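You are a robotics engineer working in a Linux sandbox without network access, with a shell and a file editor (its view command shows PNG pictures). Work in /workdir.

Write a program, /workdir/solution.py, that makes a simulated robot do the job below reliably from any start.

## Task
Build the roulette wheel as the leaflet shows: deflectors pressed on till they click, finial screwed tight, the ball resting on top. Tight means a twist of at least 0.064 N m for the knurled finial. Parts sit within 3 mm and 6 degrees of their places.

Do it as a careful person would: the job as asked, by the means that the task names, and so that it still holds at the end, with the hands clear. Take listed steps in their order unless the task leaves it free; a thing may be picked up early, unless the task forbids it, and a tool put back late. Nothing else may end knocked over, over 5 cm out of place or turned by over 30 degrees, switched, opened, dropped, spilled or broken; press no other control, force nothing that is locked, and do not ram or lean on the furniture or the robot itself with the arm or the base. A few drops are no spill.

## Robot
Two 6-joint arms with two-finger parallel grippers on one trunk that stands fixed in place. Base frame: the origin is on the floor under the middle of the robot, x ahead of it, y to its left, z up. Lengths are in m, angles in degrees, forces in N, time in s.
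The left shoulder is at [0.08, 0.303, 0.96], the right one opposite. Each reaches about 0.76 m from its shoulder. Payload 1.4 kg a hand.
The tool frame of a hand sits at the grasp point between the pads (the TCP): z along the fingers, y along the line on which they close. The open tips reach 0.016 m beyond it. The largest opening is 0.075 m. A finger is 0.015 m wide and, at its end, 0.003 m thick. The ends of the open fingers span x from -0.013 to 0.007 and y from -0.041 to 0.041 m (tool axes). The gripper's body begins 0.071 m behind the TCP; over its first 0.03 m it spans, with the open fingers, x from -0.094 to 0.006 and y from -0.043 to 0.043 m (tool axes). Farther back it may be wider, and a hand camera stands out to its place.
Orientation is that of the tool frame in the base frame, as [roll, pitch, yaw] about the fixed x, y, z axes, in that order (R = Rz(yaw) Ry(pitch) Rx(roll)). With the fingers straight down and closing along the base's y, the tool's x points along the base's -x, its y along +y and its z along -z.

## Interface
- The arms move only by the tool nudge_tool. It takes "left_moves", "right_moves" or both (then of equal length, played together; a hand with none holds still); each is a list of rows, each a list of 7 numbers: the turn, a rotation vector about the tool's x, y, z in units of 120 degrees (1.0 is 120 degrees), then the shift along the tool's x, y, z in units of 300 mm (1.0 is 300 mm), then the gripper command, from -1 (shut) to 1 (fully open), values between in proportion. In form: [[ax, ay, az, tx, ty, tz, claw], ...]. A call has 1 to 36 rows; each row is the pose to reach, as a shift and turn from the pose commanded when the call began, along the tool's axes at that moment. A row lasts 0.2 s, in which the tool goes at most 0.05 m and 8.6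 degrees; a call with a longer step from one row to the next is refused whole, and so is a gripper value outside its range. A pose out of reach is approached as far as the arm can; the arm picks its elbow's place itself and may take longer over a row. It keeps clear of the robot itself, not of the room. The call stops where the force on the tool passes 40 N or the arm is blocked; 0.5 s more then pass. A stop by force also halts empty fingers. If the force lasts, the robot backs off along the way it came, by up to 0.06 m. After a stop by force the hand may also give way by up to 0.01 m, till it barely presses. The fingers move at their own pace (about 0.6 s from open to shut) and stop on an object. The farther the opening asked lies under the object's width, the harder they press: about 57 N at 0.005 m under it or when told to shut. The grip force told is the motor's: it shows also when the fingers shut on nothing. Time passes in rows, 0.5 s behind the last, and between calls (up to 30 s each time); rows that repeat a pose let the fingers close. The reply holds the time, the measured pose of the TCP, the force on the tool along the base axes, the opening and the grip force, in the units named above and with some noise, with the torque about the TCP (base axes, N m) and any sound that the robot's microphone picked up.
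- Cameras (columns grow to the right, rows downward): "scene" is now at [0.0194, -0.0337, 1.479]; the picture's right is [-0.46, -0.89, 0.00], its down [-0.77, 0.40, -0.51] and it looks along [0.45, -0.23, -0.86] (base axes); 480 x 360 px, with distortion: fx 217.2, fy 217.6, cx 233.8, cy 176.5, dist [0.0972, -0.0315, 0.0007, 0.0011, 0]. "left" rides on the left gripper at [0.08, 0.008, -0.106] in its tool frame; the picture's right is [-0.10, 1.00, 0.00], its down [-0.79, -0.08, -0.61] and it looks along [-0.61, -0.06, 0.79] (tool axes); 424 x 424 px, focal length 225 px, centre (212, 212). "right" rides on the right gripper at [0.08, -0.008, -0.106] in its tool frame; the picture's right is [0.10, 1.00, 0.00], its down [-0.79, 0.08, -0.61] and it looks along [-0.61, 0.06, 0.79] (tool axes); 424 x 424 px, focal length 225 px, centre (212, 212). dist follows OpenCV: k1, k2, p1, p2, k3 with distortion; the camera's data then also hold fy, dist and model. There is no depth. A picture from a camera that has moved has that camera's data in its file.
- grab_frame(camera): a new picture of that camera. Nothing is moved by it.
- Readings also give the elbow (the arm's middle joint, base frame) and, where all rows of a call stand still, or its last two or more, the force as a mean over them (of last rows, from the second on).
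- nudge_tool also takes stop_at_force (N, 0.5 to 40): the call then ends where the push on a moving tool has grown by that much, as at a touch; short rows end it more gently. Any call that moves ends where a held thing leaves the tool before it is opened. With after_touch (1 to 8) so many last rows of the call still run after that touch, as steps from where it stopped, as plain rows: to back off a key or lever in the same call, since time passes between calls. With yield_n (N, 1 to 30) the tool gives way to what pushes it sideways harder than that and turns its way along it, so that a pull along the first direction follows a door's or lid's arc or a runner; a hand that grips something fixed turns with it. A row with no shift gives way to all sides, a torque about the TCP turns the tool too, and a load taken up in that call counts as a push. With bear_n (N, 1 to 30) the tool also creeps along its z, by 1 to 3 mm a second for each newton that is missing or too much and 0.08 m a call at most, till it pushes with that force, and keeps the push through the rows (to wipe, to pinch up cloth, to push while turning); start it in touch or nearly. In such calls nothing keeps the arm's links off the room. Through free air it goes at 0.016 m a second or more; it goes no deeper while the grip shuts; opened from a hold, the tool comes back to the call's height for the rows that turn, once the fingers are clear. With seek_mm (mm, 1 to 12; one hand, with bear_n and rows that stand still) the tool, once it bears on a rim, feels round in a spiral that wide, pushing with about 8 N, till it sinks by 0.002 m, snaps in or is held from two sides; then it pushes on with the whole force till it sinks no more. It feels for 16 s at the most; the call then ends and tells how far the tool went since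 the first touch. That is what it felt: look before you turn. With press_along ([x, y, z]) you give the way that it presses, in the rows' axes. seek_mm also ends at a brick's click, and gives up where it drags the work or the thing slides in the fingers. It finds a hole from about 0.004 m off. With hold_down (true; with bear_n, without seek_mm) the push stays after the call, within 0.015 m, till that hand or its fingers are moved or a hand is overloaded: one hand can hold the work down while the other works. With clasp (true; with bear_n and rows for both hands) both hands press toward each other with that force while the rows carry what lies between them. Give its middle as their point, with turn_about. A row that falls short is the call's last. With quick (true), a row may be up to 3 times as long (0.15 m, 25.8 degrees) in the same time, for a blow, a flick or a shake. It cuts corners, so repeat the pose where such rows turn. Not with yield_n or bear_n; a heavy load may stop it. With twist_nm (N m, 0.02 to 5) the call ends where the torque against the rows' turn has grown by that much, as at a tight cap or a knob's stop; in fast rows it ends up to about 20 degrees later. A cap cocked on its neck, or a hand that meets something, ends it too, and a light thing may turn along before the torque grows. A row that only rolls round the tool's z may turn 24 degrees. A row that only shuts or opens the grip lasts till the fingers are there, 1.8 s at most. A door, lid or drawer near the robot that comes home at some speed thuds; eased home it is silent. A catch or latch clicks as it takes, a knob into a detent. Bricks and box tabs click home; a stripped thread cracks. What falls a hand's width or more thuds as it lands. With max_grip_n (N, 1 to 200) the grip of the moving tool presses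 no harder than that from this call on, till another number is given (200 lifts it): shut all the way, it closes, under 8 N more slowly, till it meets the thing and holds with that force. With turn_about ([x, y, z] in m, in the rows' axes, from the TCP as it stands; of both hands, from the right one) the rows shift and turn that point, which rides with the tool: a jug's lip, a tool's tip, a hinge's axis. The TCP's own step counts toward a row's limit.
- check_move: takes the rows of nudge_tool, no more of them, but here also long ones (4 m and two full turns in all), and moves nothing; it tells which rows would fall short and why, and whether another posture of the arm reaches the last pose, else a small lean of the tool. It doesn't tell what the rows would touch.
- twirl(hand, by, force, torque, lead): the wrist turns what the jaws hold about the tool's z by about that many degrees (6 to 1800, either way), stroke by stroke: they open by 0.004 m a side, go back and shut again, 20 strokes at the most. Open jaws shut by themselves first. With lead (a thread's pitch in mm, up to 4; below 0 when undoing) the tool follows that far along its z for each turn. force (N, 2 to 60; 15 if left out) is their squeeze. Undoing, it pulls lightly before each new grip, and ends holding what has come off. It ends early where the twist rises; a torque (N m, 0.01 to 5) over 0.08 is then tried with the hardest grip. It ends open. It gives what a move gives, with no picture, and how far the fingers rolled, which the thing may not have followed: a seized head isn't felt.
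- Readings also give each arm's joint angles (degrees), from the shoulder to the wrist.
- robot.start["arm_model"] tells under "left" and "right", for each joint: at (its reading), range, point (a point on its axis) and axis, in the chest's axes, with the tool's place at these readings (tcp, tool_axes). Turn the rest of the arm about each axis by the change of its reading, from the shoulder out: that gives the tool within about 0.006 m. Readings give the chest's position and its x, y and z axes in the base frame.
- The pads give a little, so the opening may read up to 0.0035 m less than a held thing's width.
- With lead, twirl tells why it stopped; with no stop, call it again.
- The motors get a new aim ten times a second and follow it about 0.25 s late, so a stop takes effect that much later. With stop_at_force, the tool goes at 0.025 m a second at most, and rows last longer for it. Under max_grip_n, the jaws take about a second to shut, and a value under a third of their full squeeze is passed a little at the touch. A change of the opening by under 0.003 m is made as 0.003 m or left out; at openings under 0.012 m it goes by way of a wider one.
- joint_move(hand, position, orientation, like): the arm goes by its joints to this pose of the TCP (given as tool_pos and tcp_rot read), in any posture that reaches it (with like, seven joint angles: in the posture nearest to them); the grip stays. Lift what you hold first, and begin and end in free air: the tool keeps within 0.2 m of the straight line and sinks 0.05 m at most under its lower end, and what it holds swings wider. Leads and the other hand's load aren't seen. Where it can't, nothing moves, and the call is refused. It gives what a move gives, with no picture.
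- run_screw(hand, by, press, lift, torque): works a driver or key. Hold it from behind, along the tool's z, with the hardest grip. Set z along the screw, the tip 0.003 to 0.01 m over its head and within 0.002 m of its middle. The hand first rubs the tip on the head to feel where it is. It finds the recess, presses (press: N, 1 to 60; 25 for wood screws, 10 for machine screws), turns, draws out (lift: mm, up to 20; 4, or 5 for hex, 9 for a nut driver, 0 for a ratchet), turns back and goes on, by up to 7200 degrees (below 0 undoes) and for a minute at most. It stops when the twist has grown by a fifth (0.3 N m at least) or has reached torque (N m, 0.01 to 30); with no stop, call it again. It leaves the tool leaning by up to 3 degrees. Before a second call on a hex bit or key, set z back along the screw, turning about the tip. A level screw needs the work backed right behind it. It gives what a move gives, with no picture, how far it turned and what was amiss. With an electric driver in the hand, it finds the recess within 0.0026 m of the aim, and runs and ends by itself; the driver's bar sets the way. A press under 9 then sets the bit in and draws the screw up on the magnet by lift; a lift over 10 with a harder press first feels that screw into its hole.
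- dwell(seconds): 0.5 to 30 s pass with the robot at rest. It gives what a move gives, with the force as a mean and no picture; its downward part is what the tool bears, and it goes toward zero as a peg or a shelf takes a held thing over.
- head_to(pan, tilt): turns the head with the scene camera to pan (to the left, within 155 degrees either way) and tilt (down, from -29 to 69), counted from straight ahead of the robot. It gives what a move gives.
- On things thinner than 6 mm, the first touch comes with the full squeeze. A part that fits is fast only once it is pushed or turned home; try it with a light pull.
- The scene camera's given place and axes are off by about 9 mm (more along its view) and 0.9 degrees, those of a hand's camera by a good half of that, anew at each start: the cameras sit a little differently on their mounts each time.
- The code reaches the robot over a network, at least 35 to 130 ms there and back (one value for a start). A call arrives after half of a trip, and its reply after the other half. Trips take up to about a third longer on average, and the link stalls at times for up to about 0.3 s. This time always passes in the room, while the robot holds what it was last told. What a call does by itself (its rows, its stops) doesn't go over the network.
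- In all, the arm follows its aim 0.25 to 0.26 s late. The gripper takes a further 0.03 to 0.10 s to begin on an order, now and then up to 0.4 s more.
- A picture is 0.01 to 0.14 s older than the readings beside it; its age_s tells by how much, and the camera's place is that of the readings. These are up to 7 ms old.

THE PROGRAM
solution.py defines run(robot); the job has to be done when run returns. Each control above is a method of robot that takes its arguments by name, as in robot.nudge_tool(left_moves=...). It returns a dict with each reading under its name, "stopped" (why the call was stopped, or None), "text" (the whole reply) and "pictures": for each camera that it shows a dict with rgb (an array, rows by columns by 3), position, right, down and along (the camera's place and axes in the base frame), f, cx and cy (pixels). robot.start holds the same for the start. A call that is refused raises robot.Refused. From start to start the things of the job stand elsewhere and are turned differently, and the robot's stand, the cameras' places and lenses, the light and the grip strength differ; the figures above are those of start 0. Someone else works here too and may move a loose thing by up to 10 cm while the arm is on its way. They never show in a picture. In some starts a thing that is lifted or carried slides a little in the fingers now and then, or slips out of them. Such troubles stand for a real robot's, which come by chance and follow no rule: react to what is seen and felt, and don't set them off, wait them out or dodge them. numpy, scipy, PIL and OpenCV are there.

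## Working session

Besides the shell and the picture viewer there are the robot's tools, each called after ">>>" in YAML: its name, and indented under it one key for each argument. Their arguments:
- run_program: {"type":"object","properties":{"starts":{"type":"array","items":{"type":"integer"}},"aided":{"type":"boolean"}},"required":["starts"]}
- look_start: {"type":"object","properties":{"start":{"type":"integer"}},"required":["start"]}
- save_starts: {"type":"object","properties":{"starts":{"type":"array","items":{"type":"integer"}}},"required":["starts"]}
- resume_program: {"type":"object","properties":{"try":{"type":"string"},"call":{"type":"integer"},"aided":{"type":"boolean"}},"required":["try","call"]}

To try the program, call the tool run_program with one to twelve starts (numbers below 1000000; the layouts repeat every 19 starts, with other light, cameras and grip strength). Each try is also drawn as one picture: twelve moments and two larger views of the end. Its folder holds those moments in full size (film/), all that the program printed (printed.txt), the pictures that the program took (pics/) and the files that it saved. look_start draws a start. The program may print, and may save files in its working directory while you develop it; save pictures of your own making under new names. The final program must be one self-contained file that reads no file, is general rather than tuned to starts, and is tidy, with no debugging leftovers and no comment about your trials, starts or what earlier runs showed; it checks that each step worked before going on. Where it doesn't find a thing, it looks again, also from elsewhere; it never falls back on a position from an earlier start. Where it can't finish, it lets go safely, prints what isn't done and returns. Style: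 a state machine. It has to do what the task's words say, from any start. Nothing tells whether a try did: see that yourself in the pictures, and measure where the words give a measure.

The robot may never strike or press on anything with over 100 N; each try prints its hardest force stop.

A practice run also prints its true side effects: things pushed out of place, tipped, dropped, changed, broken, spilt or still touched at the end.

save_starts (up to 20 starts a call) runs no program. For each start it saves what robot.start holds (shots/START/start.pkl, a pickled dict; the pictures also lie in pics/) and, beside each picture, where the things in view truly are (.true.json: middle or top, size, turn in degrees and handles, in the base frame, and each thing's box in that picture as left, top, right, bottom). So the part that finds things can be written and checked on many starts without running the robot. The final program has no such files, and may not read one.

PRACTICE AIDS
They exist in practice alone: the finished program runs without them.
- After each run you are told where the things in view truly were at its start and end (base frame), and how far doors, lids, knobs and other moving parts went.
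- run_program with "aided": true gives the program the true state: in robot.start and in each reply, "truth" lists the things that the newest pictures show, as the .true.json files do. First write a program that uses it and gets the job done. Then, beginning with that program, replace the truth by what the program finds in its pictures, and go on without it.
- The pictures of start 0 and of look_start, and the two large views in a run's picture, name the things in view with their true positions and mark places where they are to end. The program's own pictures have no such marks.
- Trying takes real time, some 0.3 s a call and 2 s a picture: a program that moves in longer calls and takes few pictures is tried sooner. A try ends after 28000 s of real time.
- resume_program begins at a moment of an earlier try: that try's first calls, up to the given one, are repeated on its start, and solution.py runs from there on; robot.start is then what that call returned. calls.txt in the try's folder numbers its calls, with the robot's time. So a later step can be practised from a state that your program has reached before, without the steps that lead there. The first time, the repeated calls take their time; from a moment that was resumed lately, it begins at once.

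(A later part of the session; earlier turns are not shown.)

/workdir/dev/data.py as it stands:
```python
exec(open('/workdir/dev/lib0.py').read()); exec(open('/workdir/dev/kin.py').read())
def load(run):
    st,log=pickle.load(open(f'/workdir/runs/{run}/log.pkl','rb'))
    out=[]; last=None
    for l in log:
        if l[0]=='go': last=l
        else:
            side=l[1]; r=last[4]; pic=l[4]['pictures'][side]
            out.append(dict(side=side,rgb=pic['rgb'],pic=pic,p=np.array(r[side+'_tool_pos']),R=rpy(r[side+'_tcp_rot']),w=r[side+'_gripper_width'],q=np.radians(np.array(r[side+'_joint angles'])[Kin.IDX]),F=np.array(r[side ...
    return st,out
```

View /workdir/start0/pics/000_scene.png

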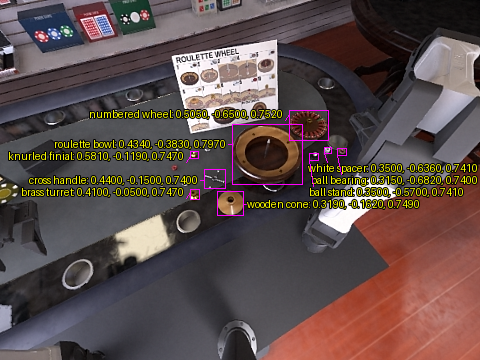

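```bash
cd /workdir; sed -n 120,400p layouts.txt | cut -c1-120; ls pics; ls runs/006_start0 runs/006_start0/pics | head -80; cat dev/errfit.py
```

```text
  brass turret         [0.316, 0.285, 0.747] [0.036, 0.036, 0.025] yaw 176.0 tilt 0 
  cross handle         [0.422, 0.381, 0.74] [0.071, 0.071, 0.011] yaw -166.0 tilt 0 
  red collar           [0.436, 0.214, 0.738] [0.02, 0.02, 0.007] yaw -38.0 tilt 0 
  knurled finial       [0.377, 0.226, 0.747] [0.026, 0.026, 0.024] yaw -60.0 tilt 0 
  diamond deflector    [0.464, 0.265, 0.74] [0.025, 0.012, 0.01] yaw 52.0 tilt 0 
  diamond deflector    [0.407, 0.263, 0.74] [0.025, 0.012, 0.01] yaw 94.0 tilt 0 
  diamond deflector    [0.482, 0.193, 0.74] [0.025, 0.012, 0.01] yaw 155.0 tilt 0 
  diamond deflector    [0.439, 0.153, 0.74] [0.025, 0.012, 0.01] yaw 161.0 tilt 0 
--- 8 [-25.7, 55.2] [0.3169, 0.3471, 0.9723] [0.3113, -0.3966, 0.973] [-0.0, -0.0, 0.9599]
  roulette bowl        [0.425, -0.33, 0.797] [0.278, 0.278, 0.124] yaw -90.0 tilt 0 
  white spacer         [0.314, -0.624, 0.741] [0.022, 0.022, 0.012] yaw 161.0 tilt 0 
  ball bearing         [0.322, -0.503, 0.74] [0.03, 0.03, 0.01] yaw 180.0 tilt 0 
  numbered wheel       [0.526, -0.684, 0.752] [0.17, 0.17, 0.034] yaw -3.0 tilt 0 
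  wooden cone          [0.364, -0.064, 0.749] [0.098, 0.098, 0.028] yaw -120.0 tilt 0 
  brass turret         [0.505, 0.145, 0.754] [0.036, 0.036, 0.025] yaw -130.0 tilt 28 
  cross handle         [0.482, 0.142, 0.74] [0.071, 0.071, 0.011] yaw -163.0 tilt 0 
  red collar           [0.551, -0.038, 0.738] [0.02, 0.02, 0.007] yaw 138.0 tilt 0 
  roulette ball        [0.374, -0.513, 0.753] [0.016, 0.016, 0.016] yaw -61.0 tilt 0 
  knurled finial       [0.464, -0.119, 0.747] [0.026, 0.026, 0.024] yaw -117.0 tilt 0 
  diamond deflector    [0.548, -0.084, 0.74] [0.025, 0.012, 0.01] yaw -164.0 tilt 0 
  diamond deflector    [0.507, 0.007, 0.74] [0.025, 0.012, 0.01] yaw -85.0 tilt 0 
  ball stand           [0.374, -0.513, 0.741] [0.032, 0.032, 0.012] yaw -61.0 tilt 0 
  roulette leaflet     [0.738, -0.345, 0.868] [0.42, 0.193, 0.265] yaw -86.0 tilt 0 
--- 9 [-16.7, 63.9] [0.3148, 0.3514, 0.9694] [0.2414, -0.3481, 0.9725] [0.0001, -0.0001, 0.9602]
  roulette bowl        [0.446, -0.32, 0.797] [0.278, 0.278, 0.124] yaw -87.0 tilt 0 
  white spacer         [0.433, -0.596, 0.741] [0.022, 0.022, 0.012] yaw 105.0 tilt 0 
  ball bearing         [0.305, -0.555, 0.74] [0.03, 0.03, 0.01] yaw 125.0 tilt 0 
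  numbered wheel       [0.601, -0.649, 0.752] [0.17, 0.17, 0.034] yaw 105.0 tilt 0 
  wooden cone          [0.438, -0.068, 0.756] [0.098, 0.098, 0.028] yaw 70.0 tilt 9 
  brass turret         [0.601, -0.092, 0.747] [0.036, 0.036, 0.025] yaw 179.0 tilt 0 
  cross handle         [0.502, -0.121, 0.74] [0.071, 0.071, 0.011] yaw -92.0 tilt 0 
  red collar           [0.509, -0.027, 0.738] [0.02, 0.02, 0.007] yaw -147.0 tilt 0 
  roulette ball        [0.386, -0.509, 0.753] [0.016, 0.016, 0.016] yaw -88.0 tilt 0 
  knurled finial       [0.316, -0.062, 0.747] [0.026, 0.026, 0.024] yaw 155.0 tilt 0 
  diamond deflector    [0.607, -0.033, 0.74] [0.025, 0.012, 0.01] yaw -48.0 tilt 0 
  diamond deflector    [0.406, -0.123, 0.74] [0.025, 0.012, 0.01] yaw -66.0 tilt 0 
  diamond deflector    [0.423, 0.034, 0.74] [0.025, 0.012, 0.01] yaw -105.0 tilt 0 
  ball stand           [0.386, -0.509, 0.741] [0.032, 0.032, 0.012] yaw -88.0 tilt 0 
--- 10 [-27.5, 60.1] [0.3055, 0.3817, 0.9708] [0.3091, -0.2445, 0.9729] [-0.0003, -0.0001, 0.9601]
  roulette bowl        [0.513, -0.334, 0.797] [0.278, 0.278, 0.124] yaw -88.0 tilt 0 
  white spacer         [0.351, -0.579, 0.741] [0.022, 0.022, 0.012] yaw -137.0 tilt 0 
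  ball bearing         [0.435, -0.591, 0.74] [0.03, 0.03, 0.01] yaw -79.0 tilt 0 
  numbered wheel       [0.567, -0.615, 0.752] [0.17, 0.17, 0.034] yaw -84.0 tilt 0 
  wooden cone          [0.367, -0.099, 0.749] [0.098, 0.098, 0.028] yaw 11.0 tilt 0 
  brass turret         [0.449, 0.03, 0.753] [0.036, 0.036, 0.025] yaw 158.0 tilt 23 
  cross handle         [0.616, -0.077, 0.74] [0.071, 0.071, 0.011] yaw 10.0 tilt 0 
  red collar           [0.512, -0.059, 0.738] [0.02, 0.02, 0.007] yaw 36.0 tilt 0 
  roulette ball        [0.369, -0.528, 0.753] [0.016, 0.016, 0.016] yaw -92.0 tilt 0 
  knurled finial       [0.585, -0.003, 0.747] [0.026, 0.026, 0.024] yaw 161.0 tilt 0 
  diamond deflector    [0.522, -0.121, 0.74] [0.025, 0.012, 0.01] yaw -21.0 tilt 0 
  diamond deflector    [0.467, 0.142, 0.74] [0.025, 0.012, 0.01] yaw -23.0 tilt 0 
  diamond deflector    [0.448, 0.049, 0.74] [0.025, 0.012, 0.01] yaw -21.0 tilt 0 
  ball stand           [0.369, -0.528, 0.741] [0.032, 0.032, 0.012] yaw -92.0 tilt 0 
  price card           [0.628, 0.675, 0.96] [0.07, 0.032, 0.04] yaw -62.0 tilt 0 
--- 11 [-21.2, 60.7] [0.316, 0.3472, 0.9717] [0.2975, -0.3655, 1.0319] [0.0001, 0.0001, 0.96]
  roulette bowl        [0.375, -0.33, 0.797] [0.278, 0.278, 0.124] yaw -90.0 tilt 0 
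  white spacer         [0.281, -0.501, 0.741] [0.022, 0.022, 0.012] yaw -170.0 tilt 0 
  ball bearing         [0.271, -0.556, 0.74] [0.03, 0.03, 0.01] yaw -18.0 tilt 0 
  numbered wheel       [0.467, -0.676, 0.752] [0.17, 0.17, 0.034] yaw -174.0 tilt 0 
  wooden cone          [0.386, -0.095, 0.756] [0.098, 0.098, 0.028] yaw -162.0 tilt 8 
  brass turret         [0.542, -0.062, 0.752] [0.036, 0.036, 0.025] yaw 176.0 tilt 20 
  cross handle         [0.509, -0.111, 0.741] [0.071, 0.071, 0.011] yaw -78.0 tilt 1 
  red collar           [0.421, 0.001, 0.738] [0.02, 0.02, 0.007] yaw -93.0 tilt 0 
  roulette ball        [0.334, -0.535, 0.753] [0.016, 0.016, 0.016] yaw -101.0 tilt 0 
  knurled finial       [0.346, 0.056, 0.747] [0.026, 0.026, 0.024] yaw -32.0 tilt 0 
  diamond deflector    [0.511, -0.014, 0.74] [0.025, 0.012, 0.01] yaw -155.0 tilt 0 
  diamond deflector    [0.47, 0.117, 0.74] [0.025, 0.012, 0.01] yaw -30.0 tilt 0 
  diamond deflector    [0.443, 0.039, 0.74] [0.025, 0.012, 0.01] yaw 10.0 tilt 0 
  ball stand           [0.334, -0.535, 0.741] [0.032, 0.032, 0.012] yaw -101.0 tilt 0 
  brown chip carrier   [0.506, 0.72, 0.87] [0.166, 0.11, 0.271] yaw -60.0 tilt 0 {'handles': [[0.506, 0.72, 1.0]]}
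--- 12 [-28.3, 53.1] [0.3172, 0.3502, 0.9734] [0.2645, -0.3587, 0.9729] [0.0, 0.0002, 0.9602]
  roulette bowl        [0.409, -0.33, 0.797] [0.278, 0.278, 0.124] yaw -88.0 tilt 0 
  white spacer         [0.332, -0.606, 0.741] [0.022, 0.022, 0.012] yaw 21.0 tilt 0 
  ball bearing         [0.252, -0.585, 0.74] [0.03, 0.03, 0.01] yaw -14.0 tilt 0 
  numbered wheel       [0.483, -0.623, 0.752] [0.17, 0.17, 0.034] yaw -97.0 tilt 0 
  wooden cone          [0.49, -0.049, 0.755] [0.098, 0.098, 0.028] yaw 139.0 tilt 7 
  brass turret         [0.467, 0.107, 0.747] [0.036, 0.036, 0.025] yaw 163.0 tilt 0 
  cross handle         [0.47, -0.115, 0.741] [0.071, 0.071, 0.011] yaw -90.0 tilt 0 
  red collar           [0.374, 0.051, 0.738] [0.02, 0.02, 0.007] yaw 105.0 tilt 0 
  roulette ball        [0.323, -0.543, 0.753] [0.016, 0.016, 0.016] yaw -85.0 tilt 0 
  knurled finial       [0.286, -0.038, 0.747] [0.026, 0.026, 0.024] yaw 12.0 tilt 0 
  diamond deflector    [0.392, -0.148, 0.74] [0.025, 0.012, 0.01] yaw -81.0 tilt 0 
  diamond deflector    [0.474, 0.048, 0.74] [0.025, 0.012, 0.01] yaw 132.0 tilt 0 
  diamond deflector    [0.417, 0.112, 0.74] [0.025, 0.012, 0.01] yaw -119.0 tilt 0 
  diamond deflector    [0.37, -0.063, 0.74] [0.025, 0.012, 0.01] yaw 98.0 tilt 0 
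  ball stand           [0.323, -0.543, 0.741] [0.032, 0.032, 0.012] yaw -85.0 tilt 0 
  brown chip carrier   [0.506, 0.72, 0.87] [0.166, 0.11, 0.271] yaw -60.0 tilt 0 {'handles': [[0.506, 0.72, 1.0]]}
--- 13 [-0.3, 56.5] [0.2308, 0.4942, 0.971] [0.2868, -0.4247, 0.9699] [0.0, 0.0001, 0.9601]
  roulette bowl        [0.554, -0.002, 0.797] [0.278, 0.278, 0.124] yaw -45.0 tilt 0 
  white spacer         [0.663, -0.283, 0.741] [0.022, 0.022, 0.012] yaw 37.0 tilt 0 
  ball bearing         [0.678, -0.218, 0.74] [0.03, 0.03, 0.01] yaw 46.0 tilt 0 
  numbered wheel       [0.772, -0.138, 0.752] [0.17, 0.17, 0.034] yaw -45.0 tilt 0 
  wooden cone          [0.339, 0.088, 0.749] [0.098, 0.098, 0.028] yaw -36.0 tilt 0 
  brass turret         [0.283, 0.238, 0.747] [0.036, 0.036, 0.025] yaw -116.0 tilt 0 
  cross handle         [0.452, 0.195, 0.74] [0.071, 0.071, 0.011] yaw 24.0 tilt 0 
  red collar           [0.418, 0.337, 0.738] [0.02, 0.02, 0.007] yaw 91.0 tilt 0 
  knurled finial       [0.516, 0.244, 0.747] [0.026, 0.026, 0.024] yaw -133.0 tilt 0 
  diamond deflector    [0.478, 0.359, 0.74] [0.025, 0.012, 0.01] yaw 92.0 tilt 0 
  diamond deflector    [0.351, 0.257, 0.74] [0.025, 0.012, 0.01] yaw 126.0 tilt 0 
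  diamond deflector    [0.393, 0.275, 0.74] [0.025, 0.012, 0.01] yaw 142.0 tilt 0 
  diamond deflector    [0.308, 0.29, 0.74] [0.025, 0.012, 0.01] yaw 68.0 tilt 0 
  card case            [0.247, 0.817, 0.77] [0.13, 0.08, 0.07] yaw -25.0 tilt 0 
--- 14 [-28.5, 53.4] [0.3167, 0.3505, 0.9709] [0.2577, -0.298, 1.0034] [0.0001, 0.0, 0.9601]
  roulette bowl        [0.429, -0.329, 0.797] [0.278, 0.278, 0.124] yaw -89.0 tilt 0 
  white spacer         [0.322, -0.518, 0.741] [0.022, 0.022, 0.012] yaw -84.0 tilt 0 
  ball bearing         [0.32, -0.571, 0.74] [0.03, 0.03, 0.01] yaw 11.0 tilt 0 
  numbered wheel       [0.447, -0.64, 0.752] [0.17, 0.17, 0.034] yaw -86.0 tilt 0 
  wooden cone          [0.323, -0.11, 0.749] [0.098, 0.098, 0.028] yaw -94.0 tilt 0 
  brass turret         [0.424, -0.037, 0.747] [0.036, 0.036, 0.025] yaw 173.0 tilt 0 
  cross handle         [0.481, -0.122, 0.74] [0.071, 0.071, 0.011] yaw -85.0 tilt 0 
  red collar           [0.619, -0.002, 0.738] [0.02, 0.02, 0.007] yaw -117.0 tilt 0 
  roulette ball        [0.39, -0.507, 0.753] [0.016, 0.016, 0.016] yaw -84.0 tilt 0 
  knurled finial       [0.59, -0.119, 0.747] [0.026, 0.026, 0.024] yaw 151.0 tilt 0 
  diamond deflector    [0.534, 0.012, 0.74] [0.025, 0.012, 0.01] yaw -28.0 tilt 0 
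  diamond deflector    [0.408, -0.116, 0.74] [0.025, 0.012, 0.01] yaw -78.0 tilt 0 
  diamond deflector    [0.391, 0.066, 0.74] [0.025, 0.012, 0.01] yaw -87.0 tilt 0 
  diamond deflector    [0.432, 0.038, 0.74] [0.025, 0.012, 0.01] yaw -79.0 tilt 0 
  ball stand           [0.39, -0.507, 0.741] [0.032, 0.032, 0.012] yaw -84.0 tilt 0 
--- 15 [-43.9, 65.4] [0.3153, 0.3472, 0.9712] [0.289, -0.3769, 0.9725] [-0.0, -0.0, 0.9601]
  roulette bowl        [0.375, -0.38, 0.797] [0.278, 0.278, 0.124] yaw -90.0 tilt 0 
  white spacer         [0.338, -0.559, 0.741] [0.022, 0.022, 0.012] yaw -76.0 tilt 0 
  ball bearing         [0.298, -0.679, 0.74] [0.03, 0.03, 0.01] yaw -31.0 tilt 0 
  numbered wheel       [0.444, -0.718, 0.752] [0.17, 0.17, 0.034] yaw -169.0 tilt 0 
  wooden cone          [0.325, -0.126, 0.749] [0.098, 0.098, 0.028] yaw -59.0 tilt 0 
  brass turret         [0.523, -0.015, 0.747] [0.036, 0.036, 0.025] yaw 5.0 tilt 0 
  cross handle         [0.514, -0.181, 0.74] [0.071, 0.071, 0.011] yaw -100.0 tilt 0 
  red collar           [0.407, 0.037, 0.738] [0.02, 0.02, 0.007] yaw 24.0 tilt 0 
  roulette ball        [0.295, -0.596, 0.753] [0.016, 0.016, 0.016] yaw -97.0 tilt 0 
  knurled finial       [0.551, -0.179, 0.748] [0.026, 0.026, 0.024] yaw -53.0 tilt 90 
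  diamond deflector    [0.575, -0.087, 0.74] [0.025, 0.012, 0.01] yaw 179.0 tilt 0 
  diamond deflector    [0.44, -0.081, 0.74] [0.025, 0.012, 0.01] yaw 49.0 tilt 0 
  diamond deflector    [0.352, 0.048, 0.74] [0.025, 0.012, 0.01] yaw -29.0 tilt 0 
  ball stand           [0.295, -0.596, 0.741] [0.032, 0.032, 0.012] yaw -97.0 tilt 0 
  brown chip carrier   [0.506, 0.67, 0.87] [0.166, 0.11, 0.271] yaw -60.0 tilt 0 {'handles': [[0.506, 0.67, 1.0]]}
  roulette leaflet     [0.673, -0.481, 0.868] [0.42, 0.193, 0.265] yaw -85.0 tilt 0 
--- 16 [-30.9, 54.6] [0.3147, 0.3559, 0.9928] [0.3024, -0.415, 0.9733] [-0.0, -0.0002, 0.96]
  roulette bowl        [0.425, -0.33, 0.797] [0.278, 0.278, 0.124] yaw -90.0 tilt 0 
  white spacer         [0.404, -0.558, 0.741] [0.022, 0.022, 0.012] yaw -102.0 tilt 0 
  ball bearing         [0.307, -0.555, 0.74] [0.03, 0.03, 0.01] yaw 15.0 tilt 0 
  numbered wheel       [0.523, -0.651, 0.752] [0.17, 0.17, 0.034] yaw -177.0 tilt 0 
  wooden cone          [0.354, -0.079, 0.749] [0.098, 0.098, 0.028] yaw 74.0 tilt 0 
  brass turret         [0.517, -0.058, 0.747] [0.036, 0.036, 0.025] yaw -99.0 tilt 0 
  cross handle         [0.5, -0.132, 0.74] [0.071, 0.071, 0.011] yaw 1.0 tilt 0 
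  red collar           [0.597, 0.054, 0.738] [0.02, 0.02, 0.007] yaw 17.0 tilt 0 
  roulette ball        [0.358, -0.542, 0.753] [0.016, 0.016, 0.016] yaw -88.0 tilt 0 
  knurled finial       [0.402, 0.087, 0.747] [0.026, 0.026, 0.024] yaw 21.0 tilt 0 
  diamond deflector    [0.606, -0.123, 0.74] [0.025, 0.012, 0.01] yaw -157.0 tilt 0 
  diamond deflector    [0.484, -0.001, 0.74] [0.025, 0.012, 0.01] yaw -90.0 tilt 0 
  diamond deflector    [0.576, -0.077, 0.74] [0.025, 0.012, 0.01] yaw -151.0 tilt 0 
  diamond deflector    [0.483, 0.035, 0.74] [0.025, 0.012, 0.01] yaw 179.0 tilt 0 
  ball stand           [0.358, -0.542, 0.741] [0.032, 0.032, 0.012] yaw -88.0 tilt 0 
  price card           [0.578, 0.675, 0.96] [0.07, 0.032, 0.04] yaw -62.0 tilt 0 
--- 17 [-29.4, 59.2] [0.3115, 0.3704, 0.9709] [0.2795, -0.2783, 0.9732] [0.0, 0.0001, 0.96]
  roulette bowl        [0.475, -0.33, 0.797] [0.278, 0.278, 0.124] yaw -90.0 tilt 0 
  ball bearing         [0.348, -0.518, 0.74] [0.03, 0.03, 0.01] yaw -33.0 tilt 0 
  numbered wheel       [0.588, -0.67, 0.752] [0.17, 0.17, 0.034] yaw -43.0 tilt 0 
  wooden cone          [0.581, -0.073, 0.758] [0.098, 0.098, 0.028] yaw -162.0 tilt 10 
  brass turret         [0.38, -0.074, 0.747] [0.036, 0.036, 0.025] yaw -2.0 tilt 0 
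  cross handle         [0.554, -0.106, 0.741] [0.071, 0.071, 0.011] yaw -104.0 tilt 1 
  red collar           [0.554, 0.029, 0.738] [0.02, 0.02, 0.007] yaw 55.0 tilt 0 
  roulette ball        [0.421, -0.549, 0.753] [0.016, 0.016, 0.016] yaw -83.0 tilt 0 
  knurled finial       [0.408, 0.003, 0.747] [0.026, 0.026, 0.024] yaw -118.0 tilt 0 
  diamond deflector    [0.481, 0.035, 0.74] [0.025, 0.012, 0.01] yaw 83.0 tilt 0 
  diamond deflector    [0.656, -0.066, 0.74] [0.025, 0.012, 0.01] yaw 4.0 tilt 0 
  diamond deflector    [0.542, 0.112, 0.74] [0.025, 0.012, 0.01] yaw -130.0 tilt 0 
  diamond deflector    [0.475, -0.056, 0.74] [0.025, 0.012, 0.01] yaw -163.0 tilt 0 
  ball stand           [0.421, -0.549, 0.741] [0.032, 0.032, 0.012] yaw -83.0 tilt 0 
  price card           [0.628, 0.675, 0.96] [0.07, 0.032, 0.04] yaw -62.0 tilt 0 
--- 18 [-28.2, 58.8] [0.2735, 0.0131, 0.9734] [0.3071, -0.3499, 0.9984] [0.0001, 0.0, 0.96]
  roulette bowl        [0.375, -0.33, 0.797] [0.278, 0.278, 0.124] yaw -90.0 tilt 0 
  white spacer         [0.321, -0.601, 0.741] [0.022, 0.022, 0.012] yaw -87.0 tilt 0 
  ball bearing         [0.319, -0.655, 0.74] [0.03, 0.03, 0.01] yaw -78.0 tilt 0 
  numbered wheel       [0.473, -0.578, 0.752] [0.17, 0.17, 0.034] yaw -93.0 tilt 0 
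  wooden cone          [0.346, -0.107, 0.755] [0.098, 0.098, 0.028] yaw 157.0 tilt 7 
  brass turret         [0.51, -0.148, 0.747] [0.036, 0.036, 0.025] yaw -115.0 tilt 0 
  cross handle         [0.42, -0.126, 0.741] [0.071, 0.071, 0.011] yaw -78.0 tilt 0 
  roulette ball        [0.283, -0.505, 0.753] [0.016, 0.016, 0.016] yaw -88.0 tilt 0 
  knurled finial       [0.387, 0.08, 0.747] [0.026, 0.026, 0.024] yaw -13.0 tilt 0 
  diamond deflector    [0.5, 0.038, 0.74] [0.025, 0.012, 0.01] yaw -81.0 tilt 0 
  diamond deflector    [0.526, -0.088, 0.74] [0.025, 0.012, 0.01] yaw 82.0 tilt 0 
  diamond deflector    [0.602, 0.034, 0.74] [0.025, 0.012, 0.01] yaw 12.0 tilt 0 
  diamond deflector    [0.357, 0.003, 0.74] [0.025, 0.012, 0.01] yaw -42.0 tilt 0 
  ball stand           [0.283, -0.505, 0.741] [0.032, 0.032, 0.012] yaw -88.0 tilt 0 
  roulette leaflet     [0.714, -0.296, 0.868] [0.42, 0.193, 0.265] yaw -81.0 tilt 0 
leaf.png
leaf2.png
parts.png
sheet0.png
sheet1.png
z.png
z2.png
runs/006_start0:
calls.txt
film
film.png
log.pkl
pics
printed.txt
solution.py

runs/006_start0/pics:
000_left.json
000_left.png
000_right.json
000_right.png
000_scene.json
000_scene.png
006_right.json
006_right.png
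011_right.json
011_right.png
015_right.json
015_right.png
020_right.json
020_right.png
025_right.json
025_right.png
030_right.json
030_right.png
035_right.json
035_right.png
039_right.json
039_right.png
044_right.json
044_right.png
049_right.json
049_right.png
054_right.json
054_right.png
058_right.json
058_right.png
063_right.json
063_right.png
068_right.json
068_right.png
073_right.json
073_right.png
077_right.json
077_right.png
exec(open('data.py').read()); exec(open('edges.py').read())
from scipy.optimize import least_squares
np.set_printoptions(linewidth=200,suppress=True,precision=2)
G,views=pickle.load(open('bowl_fit.pkl','rb'))
for run,side in sorted({(d['run'],d['side']) for d in views}):
    st=pickle.load(open(f'../runs/{run}/log.pkl','rb'))[0]; K=Kin(st['arm_model'][side])
    E=[d for d in views if d['run']==run and d['side']==side]
    med=np.median([d['x'] for d in E],0)
    E=[d for d in E if np.abs(d['x'][:3]-med[:3]).max()<0.009 and np.median(np.abs(d['res'][:-6][d['m'][2]]))<0.8 and d['m'][2][144:].sum()>18]
    for d in E:
        p,R,J,P=K.fk(d['q'],True); d['Jk']=J; d['P']=P
        w=1/np.sqrt(1+d['res']**2); 
        d['C']=np.linalg.inv(d['J'].T@d['J'])
    def feats(d,mode):
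        J=d['Jk']; A=[J]
        if 't' in mode: A.append(np.block([[d['R'],0*d['R']],[0*d['R'],d['R']]]))
        if 'b' in mode: A.append(np.eye(6))
        if 'g' in mode:
            P=d['P']; ax=J[3:].T; ms=[(P[1]+P[2])/2,(P[2]+P[3])/2,P[4],(P[5]*2+d['p'])/3]; m=[1.4,1.0,0.8,0.9]; first=[1,2,3,5]
            tau=np.array([sum(mi*9.81*np.cross(c-P[j],[0,0,-1])@ax[j] for c,mi,f in zip(ms,m,first) if f>=j) for j in range(6)])
            A.append((J*tau)[:,1:5])
        return np.hstack(A)
    print(run,side,len(E),'meas sd',np.median([np.sqrt(np.diag(d['C'])) for d in E],0)*np.r_[[1e3]*3,[57.3]*3])
    for mode in ('','b','t','g','bg','tbg'):
        W=np.r_[[1/0.5e-3]*3,[1/0.004]*3]
        A=np.vstack([feats(d,mode)*W[:,None] for d in E]); y=np.concatenate([d['x']*W for d in E])
        A=np.vstack([A,np.eye(A.shape[1])/0.05]); y=np.r_[y,np.zeros(A.shape[1])]
        s=least_squares(lambda c:A@c-y,np.zeros(A.shape[1]),lambda c:A,loss='soft_l1')
        r=s.fun[:6*len(E)].reshape(-1,6)/W*np.r_[[1e3]*3,[57.3]*3]
        print('  %-4s'%mode,'mad',np.median(np.abs(r),0)*1.48,'dq',np.degrees(s.x[:6]),s.x[6:]*1e3)
```

```bash
cd /workdir; cat dev/gripba2.py; cat dev/bowlba.py; python3 -c "
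import pickle
s=pickle.load(open('shots/0/start.pkl','rb'))
for k,v in s.items():
    if k!='pictures': print(k, v)
for k,v in s['pictures'].items(): print(k,{a:(b if a!='rgb' else b.shape) for a,b in v.items()})
"
```

```text
exec(open('data.py').read()); exec(open('edges.py').read())
from scipy.optimize import least_squares
obs,groups,t0=pickle.load(open('grip_obs.pkl','rb'))
names='A A2 B C D H F G r1 r2 p1 p2'.split()
V0=np.array([[6,0.3,16],[6,2.5,16],[6,7.6,-10],[6,24.5,-51],[6,24.3,-60],[6,4.4,-52.5],[-2.7,0,15.3],[-46,3,-43],[6,-1.1,-73.2],[6,33.5,-72.5],[6,-22,-79.6],[6,24.2,-78.9]])*1e-3
ix={n:i for i,n in enumerate(names)}
segs=[('A2','B',0.1,0.85,8),('B','C',0.08,0.9,12),('C','D',0.2,0.9,3),('A','F',0.25,0.8,3),('F','G',0.05,0.7,14),('A','A2',0.4,0.6,2)]
def pts(V,w):
    P=[];T=[];S=[]
    for s in (1,-1):
        for k,(a,b,lo,hi,n) in enumerate(segs):
            pa,pb=[(V[ix[m]]+[0,w/2,0])*[1,s,1] for m in (a,b)]
            u=np.linspace(lo,hi,n)[:,None]; P.append(pa+u*(pb-pa)); T.append(np.tile(pb-pa,(n,1))); S+=[k]*n
    for k,(a,b) in enumerate((('p1','p2'),)):
        pa,pb=V[ix[a]],V[ix[b]]; u=np.linspace(0.05,0.95,10)[:,None]; P.append(pa+u*(pb-pa)); T.append(np.tile(pb-pa,(10,1))); S+=[10+k]*10
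    T=np.vstack(T); return np.vstack(P),T/np.linalg.norm(T,axis=1)[:,None],np.array(S)
def cam(side,x):
    cp,cR=cam_nominal(side); return cp+x[:3],rv(x[3:])@cR
def normals(P,T,cp,cR):
    uv=proj(P,cp,cR); t=proj(P+T*1e-4,cp,cR)-uv; t/=np.linalg.norm(t,axis=1)[:,None]; return uv,np.c_[t[:,1],-t[:,0]]
X=np.zeros((len(groups),6))
g=np.mgrid[-14:14.1:1,-14:14.1:1,-14:14.1:1].reshape(3,-1).T*1e-3
for gi,side,w,img in obs:
    if w<0.074: continue
    F=angle_field(img,1.5,1.5); P,T,S=pts(V0,w); cp,cR=cam(side,np.zeros(6)); uv,n=normals(P,T,cp,cR)
    U=proj(P[None]-g[:,None],cp,cR); f=sample(F,U)
    sc=(f[...,0]*(n[:,0]**2-n[:,1]**2)+f[...,1]*2*n[:,0]*n[:,1]).mean(1)
    X[gi,:3]=g[sc.argmax()]; print(groups[gi],g[sc.argmax()]*1e3,round(sc.max(),2))
V=V0.copy()
for it,r in enumerate((4,3,2,2,1.5)):
    M=[]
    for gi,side,w,img in obs:
        P,T,S=pts(V,w); uv,n=normals(P,T,*cam(side,X[gi])); d,s=edge_search(img,uv,n,r)
        ok=(s>4)&(uv.min(1)>3)&(uv.max(1)<420)
        if w<0.03: ok&=(S!=4)&(S!=3)&(S!=2)
        M.append((uv+d[:,None]*n,n,ok*1.0))
    def res(z):
        Vv=z[:V.size].reshape(-1,3)*1e-3; Xx=z[V.size:].reshape(-1,6)*1e-3; o=[]
        cache={}
        for (gi,side,w,img),(m,n,ok) in zip(obs,M):
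            if w not in cache: cache[w]=pts(Vv,w)[0]
            o.append(((proj(cache[w],*cam(side,Xx[gi]))-m)*n).sum(1)*ok/0.3)
        pri=np.full(V.shape,3e-3); pri[ix['A']]=[0.3e-3,0.5e-3,0.2e-3]; pri[ix['A2']]=[0.3e-3,1e-3,0.2e-3]; pri[ix['F'],1]=0.3e-3
        return np.concatenate(o+[((Vv-V0)/pri).ravel(),(Xx/np.r_[[5e-3]*3,[6e-3]*3]).ravel()])
    s=least_squares(res,np.r_[V.ravel(),X.ravel()]*1e3,loss='soft_l1',max_nfev=8)
    V=s.x[:V.size].reshape(-1,3)*1e-3; X=s.x[V.size:].reshape(-1,6)*1e-3
    print(it,np.median(np.abs(s.fun[s.fun!=0]))*0.3,np.sqrt(np.mean(s.fun**2))*0.3)
for n,v in zip(names,V): print(n,np.round(v*1e3,2))
for gname,x in zip(groups,X): print(gname,np.round(x[:3]*1e3,1),np.round(np.degrees(x[3:]),2))
print(X.mean(0),X.std(0))
pickle.dump((V,dict(zip(groups,X))),open('grip_fit.pkl','wb'))
exec(open('data.py').read()); exec(open('edges.py').read())
from scipy.optimize import least_squares
V,XC=pickle.load(open('grip_fit.pkl','rb'))
views=[]
for run in ('008_start8','008_start0','008_start5','008_start2'):
    st,D=load(run); b=[t for t in st['truth'] if t['name']=='roulette bowl'][0]
    B=np.r_[b['centre'][:2],0.735]; RB=rotv([0,0,b['yaw']])
    for d in D:
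        x=XC[(run,d['side'])]; cp,cR=cam_nominal(d['side']); cp=cp+x[:3]; cR=rv(x[3:])@cR
        d.update(run=run,mp=cp,mR=cR,B=B,RB=RB,mask=grip_mask(cp,cR,d['w']),img=prep(d['rgb']),x=np.zeros(6)); views.append(d)
def cam(d,x):  # in the bowl's frame; x: shift and turn about the TCP
    R=rv(x[3:])@d['R']; return d['RB'].T@(d['p']+x[:3]+R@d['mp']-d['B']),d['RB'].T@R@d['mR']
G=np.array([88,48,124,62,104,53,5.5])*1e-3
def model(G):
    L=[circle(G[0],G[1],72),circle(G[2],G[3],72)]+[circle(G[6],G[5],12,G[4]*np.array(c)) for c in((1,0),(0,1),(-1,0),(0,-1))]
    return np.vstack([l[0] for l in L]),np.vstack([l[1] for l in L]),np.repeat(range(6),[72,72,12,12,12,12])
def vis(P,S,cp,G):
    d=cp-P; t=(G[3]-P[:,2])/d[:,2]; r=np.linalg.norm(P[:,:2]+t[:,None]*d[:,:2],axis=1)
    return (S==1)|(r<G[2]-0.002)
def measure(d,G,r,pegs):
    P,T,S=model(G); c=cam(d,d['x']); uv,n=normals(P,T,*c)
    ok=free(d['mask'],uv)&vis(P,S,c[0],G)&((S<2)|pegs)&(((P-c[0])@c[1])[:,2]>0.02)
    out=np.sign(((proj(P*[1.01,1.01,1],*c)-uv)*n).sum(1)); sign=np.where(S==0,out,np.where(S==1,-out,0))
    o,s=edge_search(d['img'],uv,n,r,sign=sign); ok&=s>np.where(S<2,15,8)
    return uv+o[:,None]*n,n,ok
def res(d,x,G,m):
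    P,T,S=model(G); return np.r_[((proj(P,*cam(d,x))-m[0])*m[1]).sum(1)*m[2]/0.3,x/np.r_[[0.01]*3,[0.06]*3]]
def fit(d,G,steps):
    for r,pegs in steps:
        m=measure(d,G,r,pegs); s=least_squares(lambda x:res(d,x,G,m),d['x'],loss='cauchy',f_scale=max(1,r/2),x_scale=0.01,max_nfev=10); d['x']=s.x
    d['m']=m; d['res']=s.fun; d['J']=s.jac
def pegturn(d,G):
    F=angle_field(d['img'],0.8,2.0); P,T,S=model(G); best=(-9,None); c=cam(d,d['x'])
    for a in np.arange(-8,8.01,0.25):
        Ra=rotv([0,0,a]); uv,n=normals(P[S>1]@Ra.T,T[S>1]@Ra.T,*c); f=sample(F,uv)
        sc=((f[:,0]*(n[:,0]**2-n[:,1]**2)+f[:,1]*2*n[:,0]*n[:,1])*free(d['mask'],uv)).sum()
        if sc>best[0]: best=(sc,a)
    Ra=rotv([0,0,-best[1]]); x=d['x']
    d['x']=np.r_[Ra@(d['p']+x[:3]-d['B'])+d['B']-d['p'],cv2.Rodrigues(Ra@rv(x[3:]))[0].ravel()]
for d in views: fit(d,G,[(25,False),(12,False),(6,False),(3,False)])
for it in range(6):
    pegs=it>0
    for d in views:
        if it in(1,2,3): pegturn(d,G)
        fit(d,G,[(3,pegs),(2,pegs)])
    # Schur step on the geometry
    H=np.zeros((7,7)); g=np.zeros(7)
    for d in views:
        r0=res(d,d['x'],G,d['m']); w=1/np.sqrt(1+r0**2); w[-6:]=1
        Jg=np.array([(res(d,d['x'],G+1e-5*e,d['m'])-r0)/1e-5 for e in np.eye(7)]).T*w[:,None]
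        Jx=np.array([(res(d,d['x']+1e-5*e,G,d['m'])-r0)/1e-5 for e in np.eye(6)]).T*w[:,None]
        Jg=Jg-Jx@np.linalg.lstsq(Jx,Jg,rcond=None)[0]; H+=Jg.T@Jg; g+=Jg.T@(r0*w)
    G=G-np.linalg.solve(H+np.eye(7)/0.01**2,g)
    print(it,np.round(G*1e3,2),np.median(np.abs(np.concatenate([d['res'][:-6][d['m'][2]] for d in views])))*0.3)
L=[]
for d in views[::11][:16]:
    im=cv2.resize(d['rgb'][...,::-1],None,fx=1,fy=1); P,T,S=model(G)
    for u,ok in zip(proj(P,*cam(d,d['x'])),d['m'][2]):
        if ok: im[int(round(u[1])),int(round(u[0]))]=(0,255,0)
    cv2.circle(im,tuple(np.int32(np.round(proj(np.array([0,0,0.124]),*cam(d,d['x']))))),1,(0,0,255),-1)
    L.append(im[:300])
cv2.imwrite('../pics/z.png',np.vstack([np.hstack(L[k*4:k*4+4]) for k in range(4)]))
for d in views: d.pop('img'); d.pop('mask')
pickle.dump((G,views),open('bowl_fit.pkl','wb'))
for d in views[::3]: print(d['run'],d['side'],np.round(np.degrees(d['q'])),np.round(d['x'][:3]*1e3,1),np.round(np.degrees(d['x'][3:]),1),d['m'][2].sum())
stopped None
text clock: 0.0
left_tool_pos: [0.3164, 0.3472, 0.9707]
left_tcp_rot: [179.5, -0.3, -179.9]
left_force: [-0.1, 0.5, -0.7]
left_ft_torque: [-0.02, 0.03, 0.02]
left_gripper_width: 0.075
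left_gripper_force: 0.1
left_joint angles: [-8.7, 7.2, 0.0, 99.1, 73.9, 90.5, -8.6]
left_elbow: [0.1131, 0.3082, 1.2221]
right_tool_pos: [0.1586, -0.5402, 1.0134]
right_tcp_rot: [-179.4, -0.3, 180.0]
right_force: [-0.1, 0.4, 0.5]
right_ft_torque: [0.02, -0.02, -0.01]
right_gripper_width: 0.075
right_gripper_force: 0.0
right_joint angles: [-59.0, 1.5, 0.0, 95.6, 82.5, 90.6, -59.0]
right_elbow: [0.0739, -0.323, 1.2242]
chest position: [0.0, -0.0, 0.9599]
chest axes: [[1.0, 0.0, 0.0], [0.0, 1.0, 0.0], [0.0, 0.0, 1.0]]
head pan, tilt: [-27.3, 59.6]
clock 0.0
left_tool_pos [0.3164, 0.3472, 0.9707]
left_tcp_rot [179.5, -0.3, -179.9]
left_force [-0.1, 0.5, -0.7]
left_ft_torque [-0.02, 0.03, 0.02]
left_gripper_width 0.075
left_gripper_force 0.1
left_joint angles [-8.7, 7.2, 0.0, 99.1, 73.9, 90.5, -8.6]
left_elbow [0.1131, 0.3082, 1.2221]
right_tool_pos [0.1586, -0.5402, 1.0134]
right_tcp_rot [-179.4, -0.3, 180.0]
right_force [-0.1, 0.4, 0.5]
right_ft_torque [0.02, -0.02, -0.01]
right_gripper_width 0.075
right_gripper_force 0.0
right_joint angles [-59.0, 1.5, 0.0, 95.6, 82.5, 90.6, -59.0]
right_elbow [0.0739, -0.323, 1.2242]
chest position [0.0, -0.0, 0.9599]
chest axes [[1.0, 0.0, 0.0], [0.0, 1.0, 0.0], [0.0, 0.0, 1.0]]
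head pan, tilt [-27.3, 59.6]
arm_model {'left': {'at': [-8.68, 7.22, 0.0, 99.09, 73.93, 90.52, -8.6], 'range': [[-148.0, 173.0], [-88.0, 118.0], [0.0, 0.0], [2.0, 175.0], [-88.0, 88.0], [2.0, 178.0], [-118.0, 118.0]], 'point': [[0.06, 0.3, -0.0409], [0.0798, 0.303, 0.0], [0.0798, 0.303, 0.0], [0.1126, 0.308, 0.2619], [0.3617, 0.346, 0.2507], [0.4004, 0.352, 0.1766], [0.3612, 0.3463, 0.1414]], 'axis': [[0.0, 0.0, -1.0], [-0.1509, 0.9885, 0.0], [0.0, 0.0, 0.0], [-0.1509, 0.9885, 0.0], [-0.1509, 0.9885, 0.0], [0.9885, 0.1509, -0.0041], [0.0054, -0.0084, 1.0]], 'slides': [False, False, False, False, False, False, False], 'tcp': [0.3165, 0.3473, 0.0107], 'tool_axes': [[-1.0, -0.0014, 0.0054], [-0.0014, 1.0, 0.0084], [-0.0054, 0.0084, -1.0]]}, 'right': {'at': [-59.0, 1.52, 0.0, 95.57, 82.48, 90.56, -58.95], 'range': [[-148.0, 173.0], [-88.0, 118.0], [0.0, 0.0], [2.0, 175.0], [-88.0, 88.0], [2.0, 178.0], [-118.0, 118.0]], 'point': [[0.06, -0.3, -0.0409], [0.0703, -0.3171, 0.0], [0.0703, -0.3171, 0.0], [0.0739, -0.3231, 0.2639], [0.203, -0.5379, 0.2932], [0.2236, -0.5722, 0.2195], [0.2031, -0.5388, 0.1839]], 'axis': [[0.0, 0.0, 1.0], [0.8572, 0.5151, 0.0], [0.0, 0.0, 0.0], [0.8572, 0.5151, 0.0], [0.8572, 0.5151, 0.0], [-0.515, 0.8571, -0.0074], [-0.0045, -0.0113, -0.9999]], 'slides': [False, False, False, False, False, False, False], 'tcp': [0.1585, -0.5402, 0.0531], 'tool_axes': [[-1.0, 0.0009, 0.0045], [0.0008, 0.9999, -0.0113], [-0.0045, -0.0113, -0.9999]]}}
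scene {'position': array([ 0.0194, -0.0337,  1.479 ]), 'right': array([-0.4584, -0.8888,  0.    ]), 'down': array([-0.7667,  0.3954, -0.5057]), 'along': array([ 0.4495, -0.2318, -0.8627]), 'f': 217.2, 'cx': 233.8, 'cy': 176.5, 'fy': 217.6, 'dist': array([ 0.0972, -0.0315,  0.0007,  0.0011,  0.    ]), 'model': 'radial', 'age_s': 0.022, 'rgb': (360, 480, 3)}
right {'position': array([ 0.0799, -0.5476,  1.1199]), 'right': array([-0.0961,  0.9954, -0.0111]), 'down': array([0.7893, 0.083 , 0.6082]), 'along': array([ 0.6064,  0.0497, -0.7936]), 'f': 225.1, 'cx': 212.0, 'cy': 212.0, 'age_s': 0.05, 'rgb': (424, 424, 3)}
left {'position': array([0.2365, 0.3548, 1.077 ]), 'right': array([0.0966, 0.9953, 0.0076]), 'down': array([ 0.79  , -0.0814,  0.6077]), 'along': array([ 0.6055, -0.0527, -0.7941]), 'f': 225.1, 'cx': 212.0, 'cy': 212.0, 'age_s': 0.044, 'rgb': (424, 424, 3)}
```

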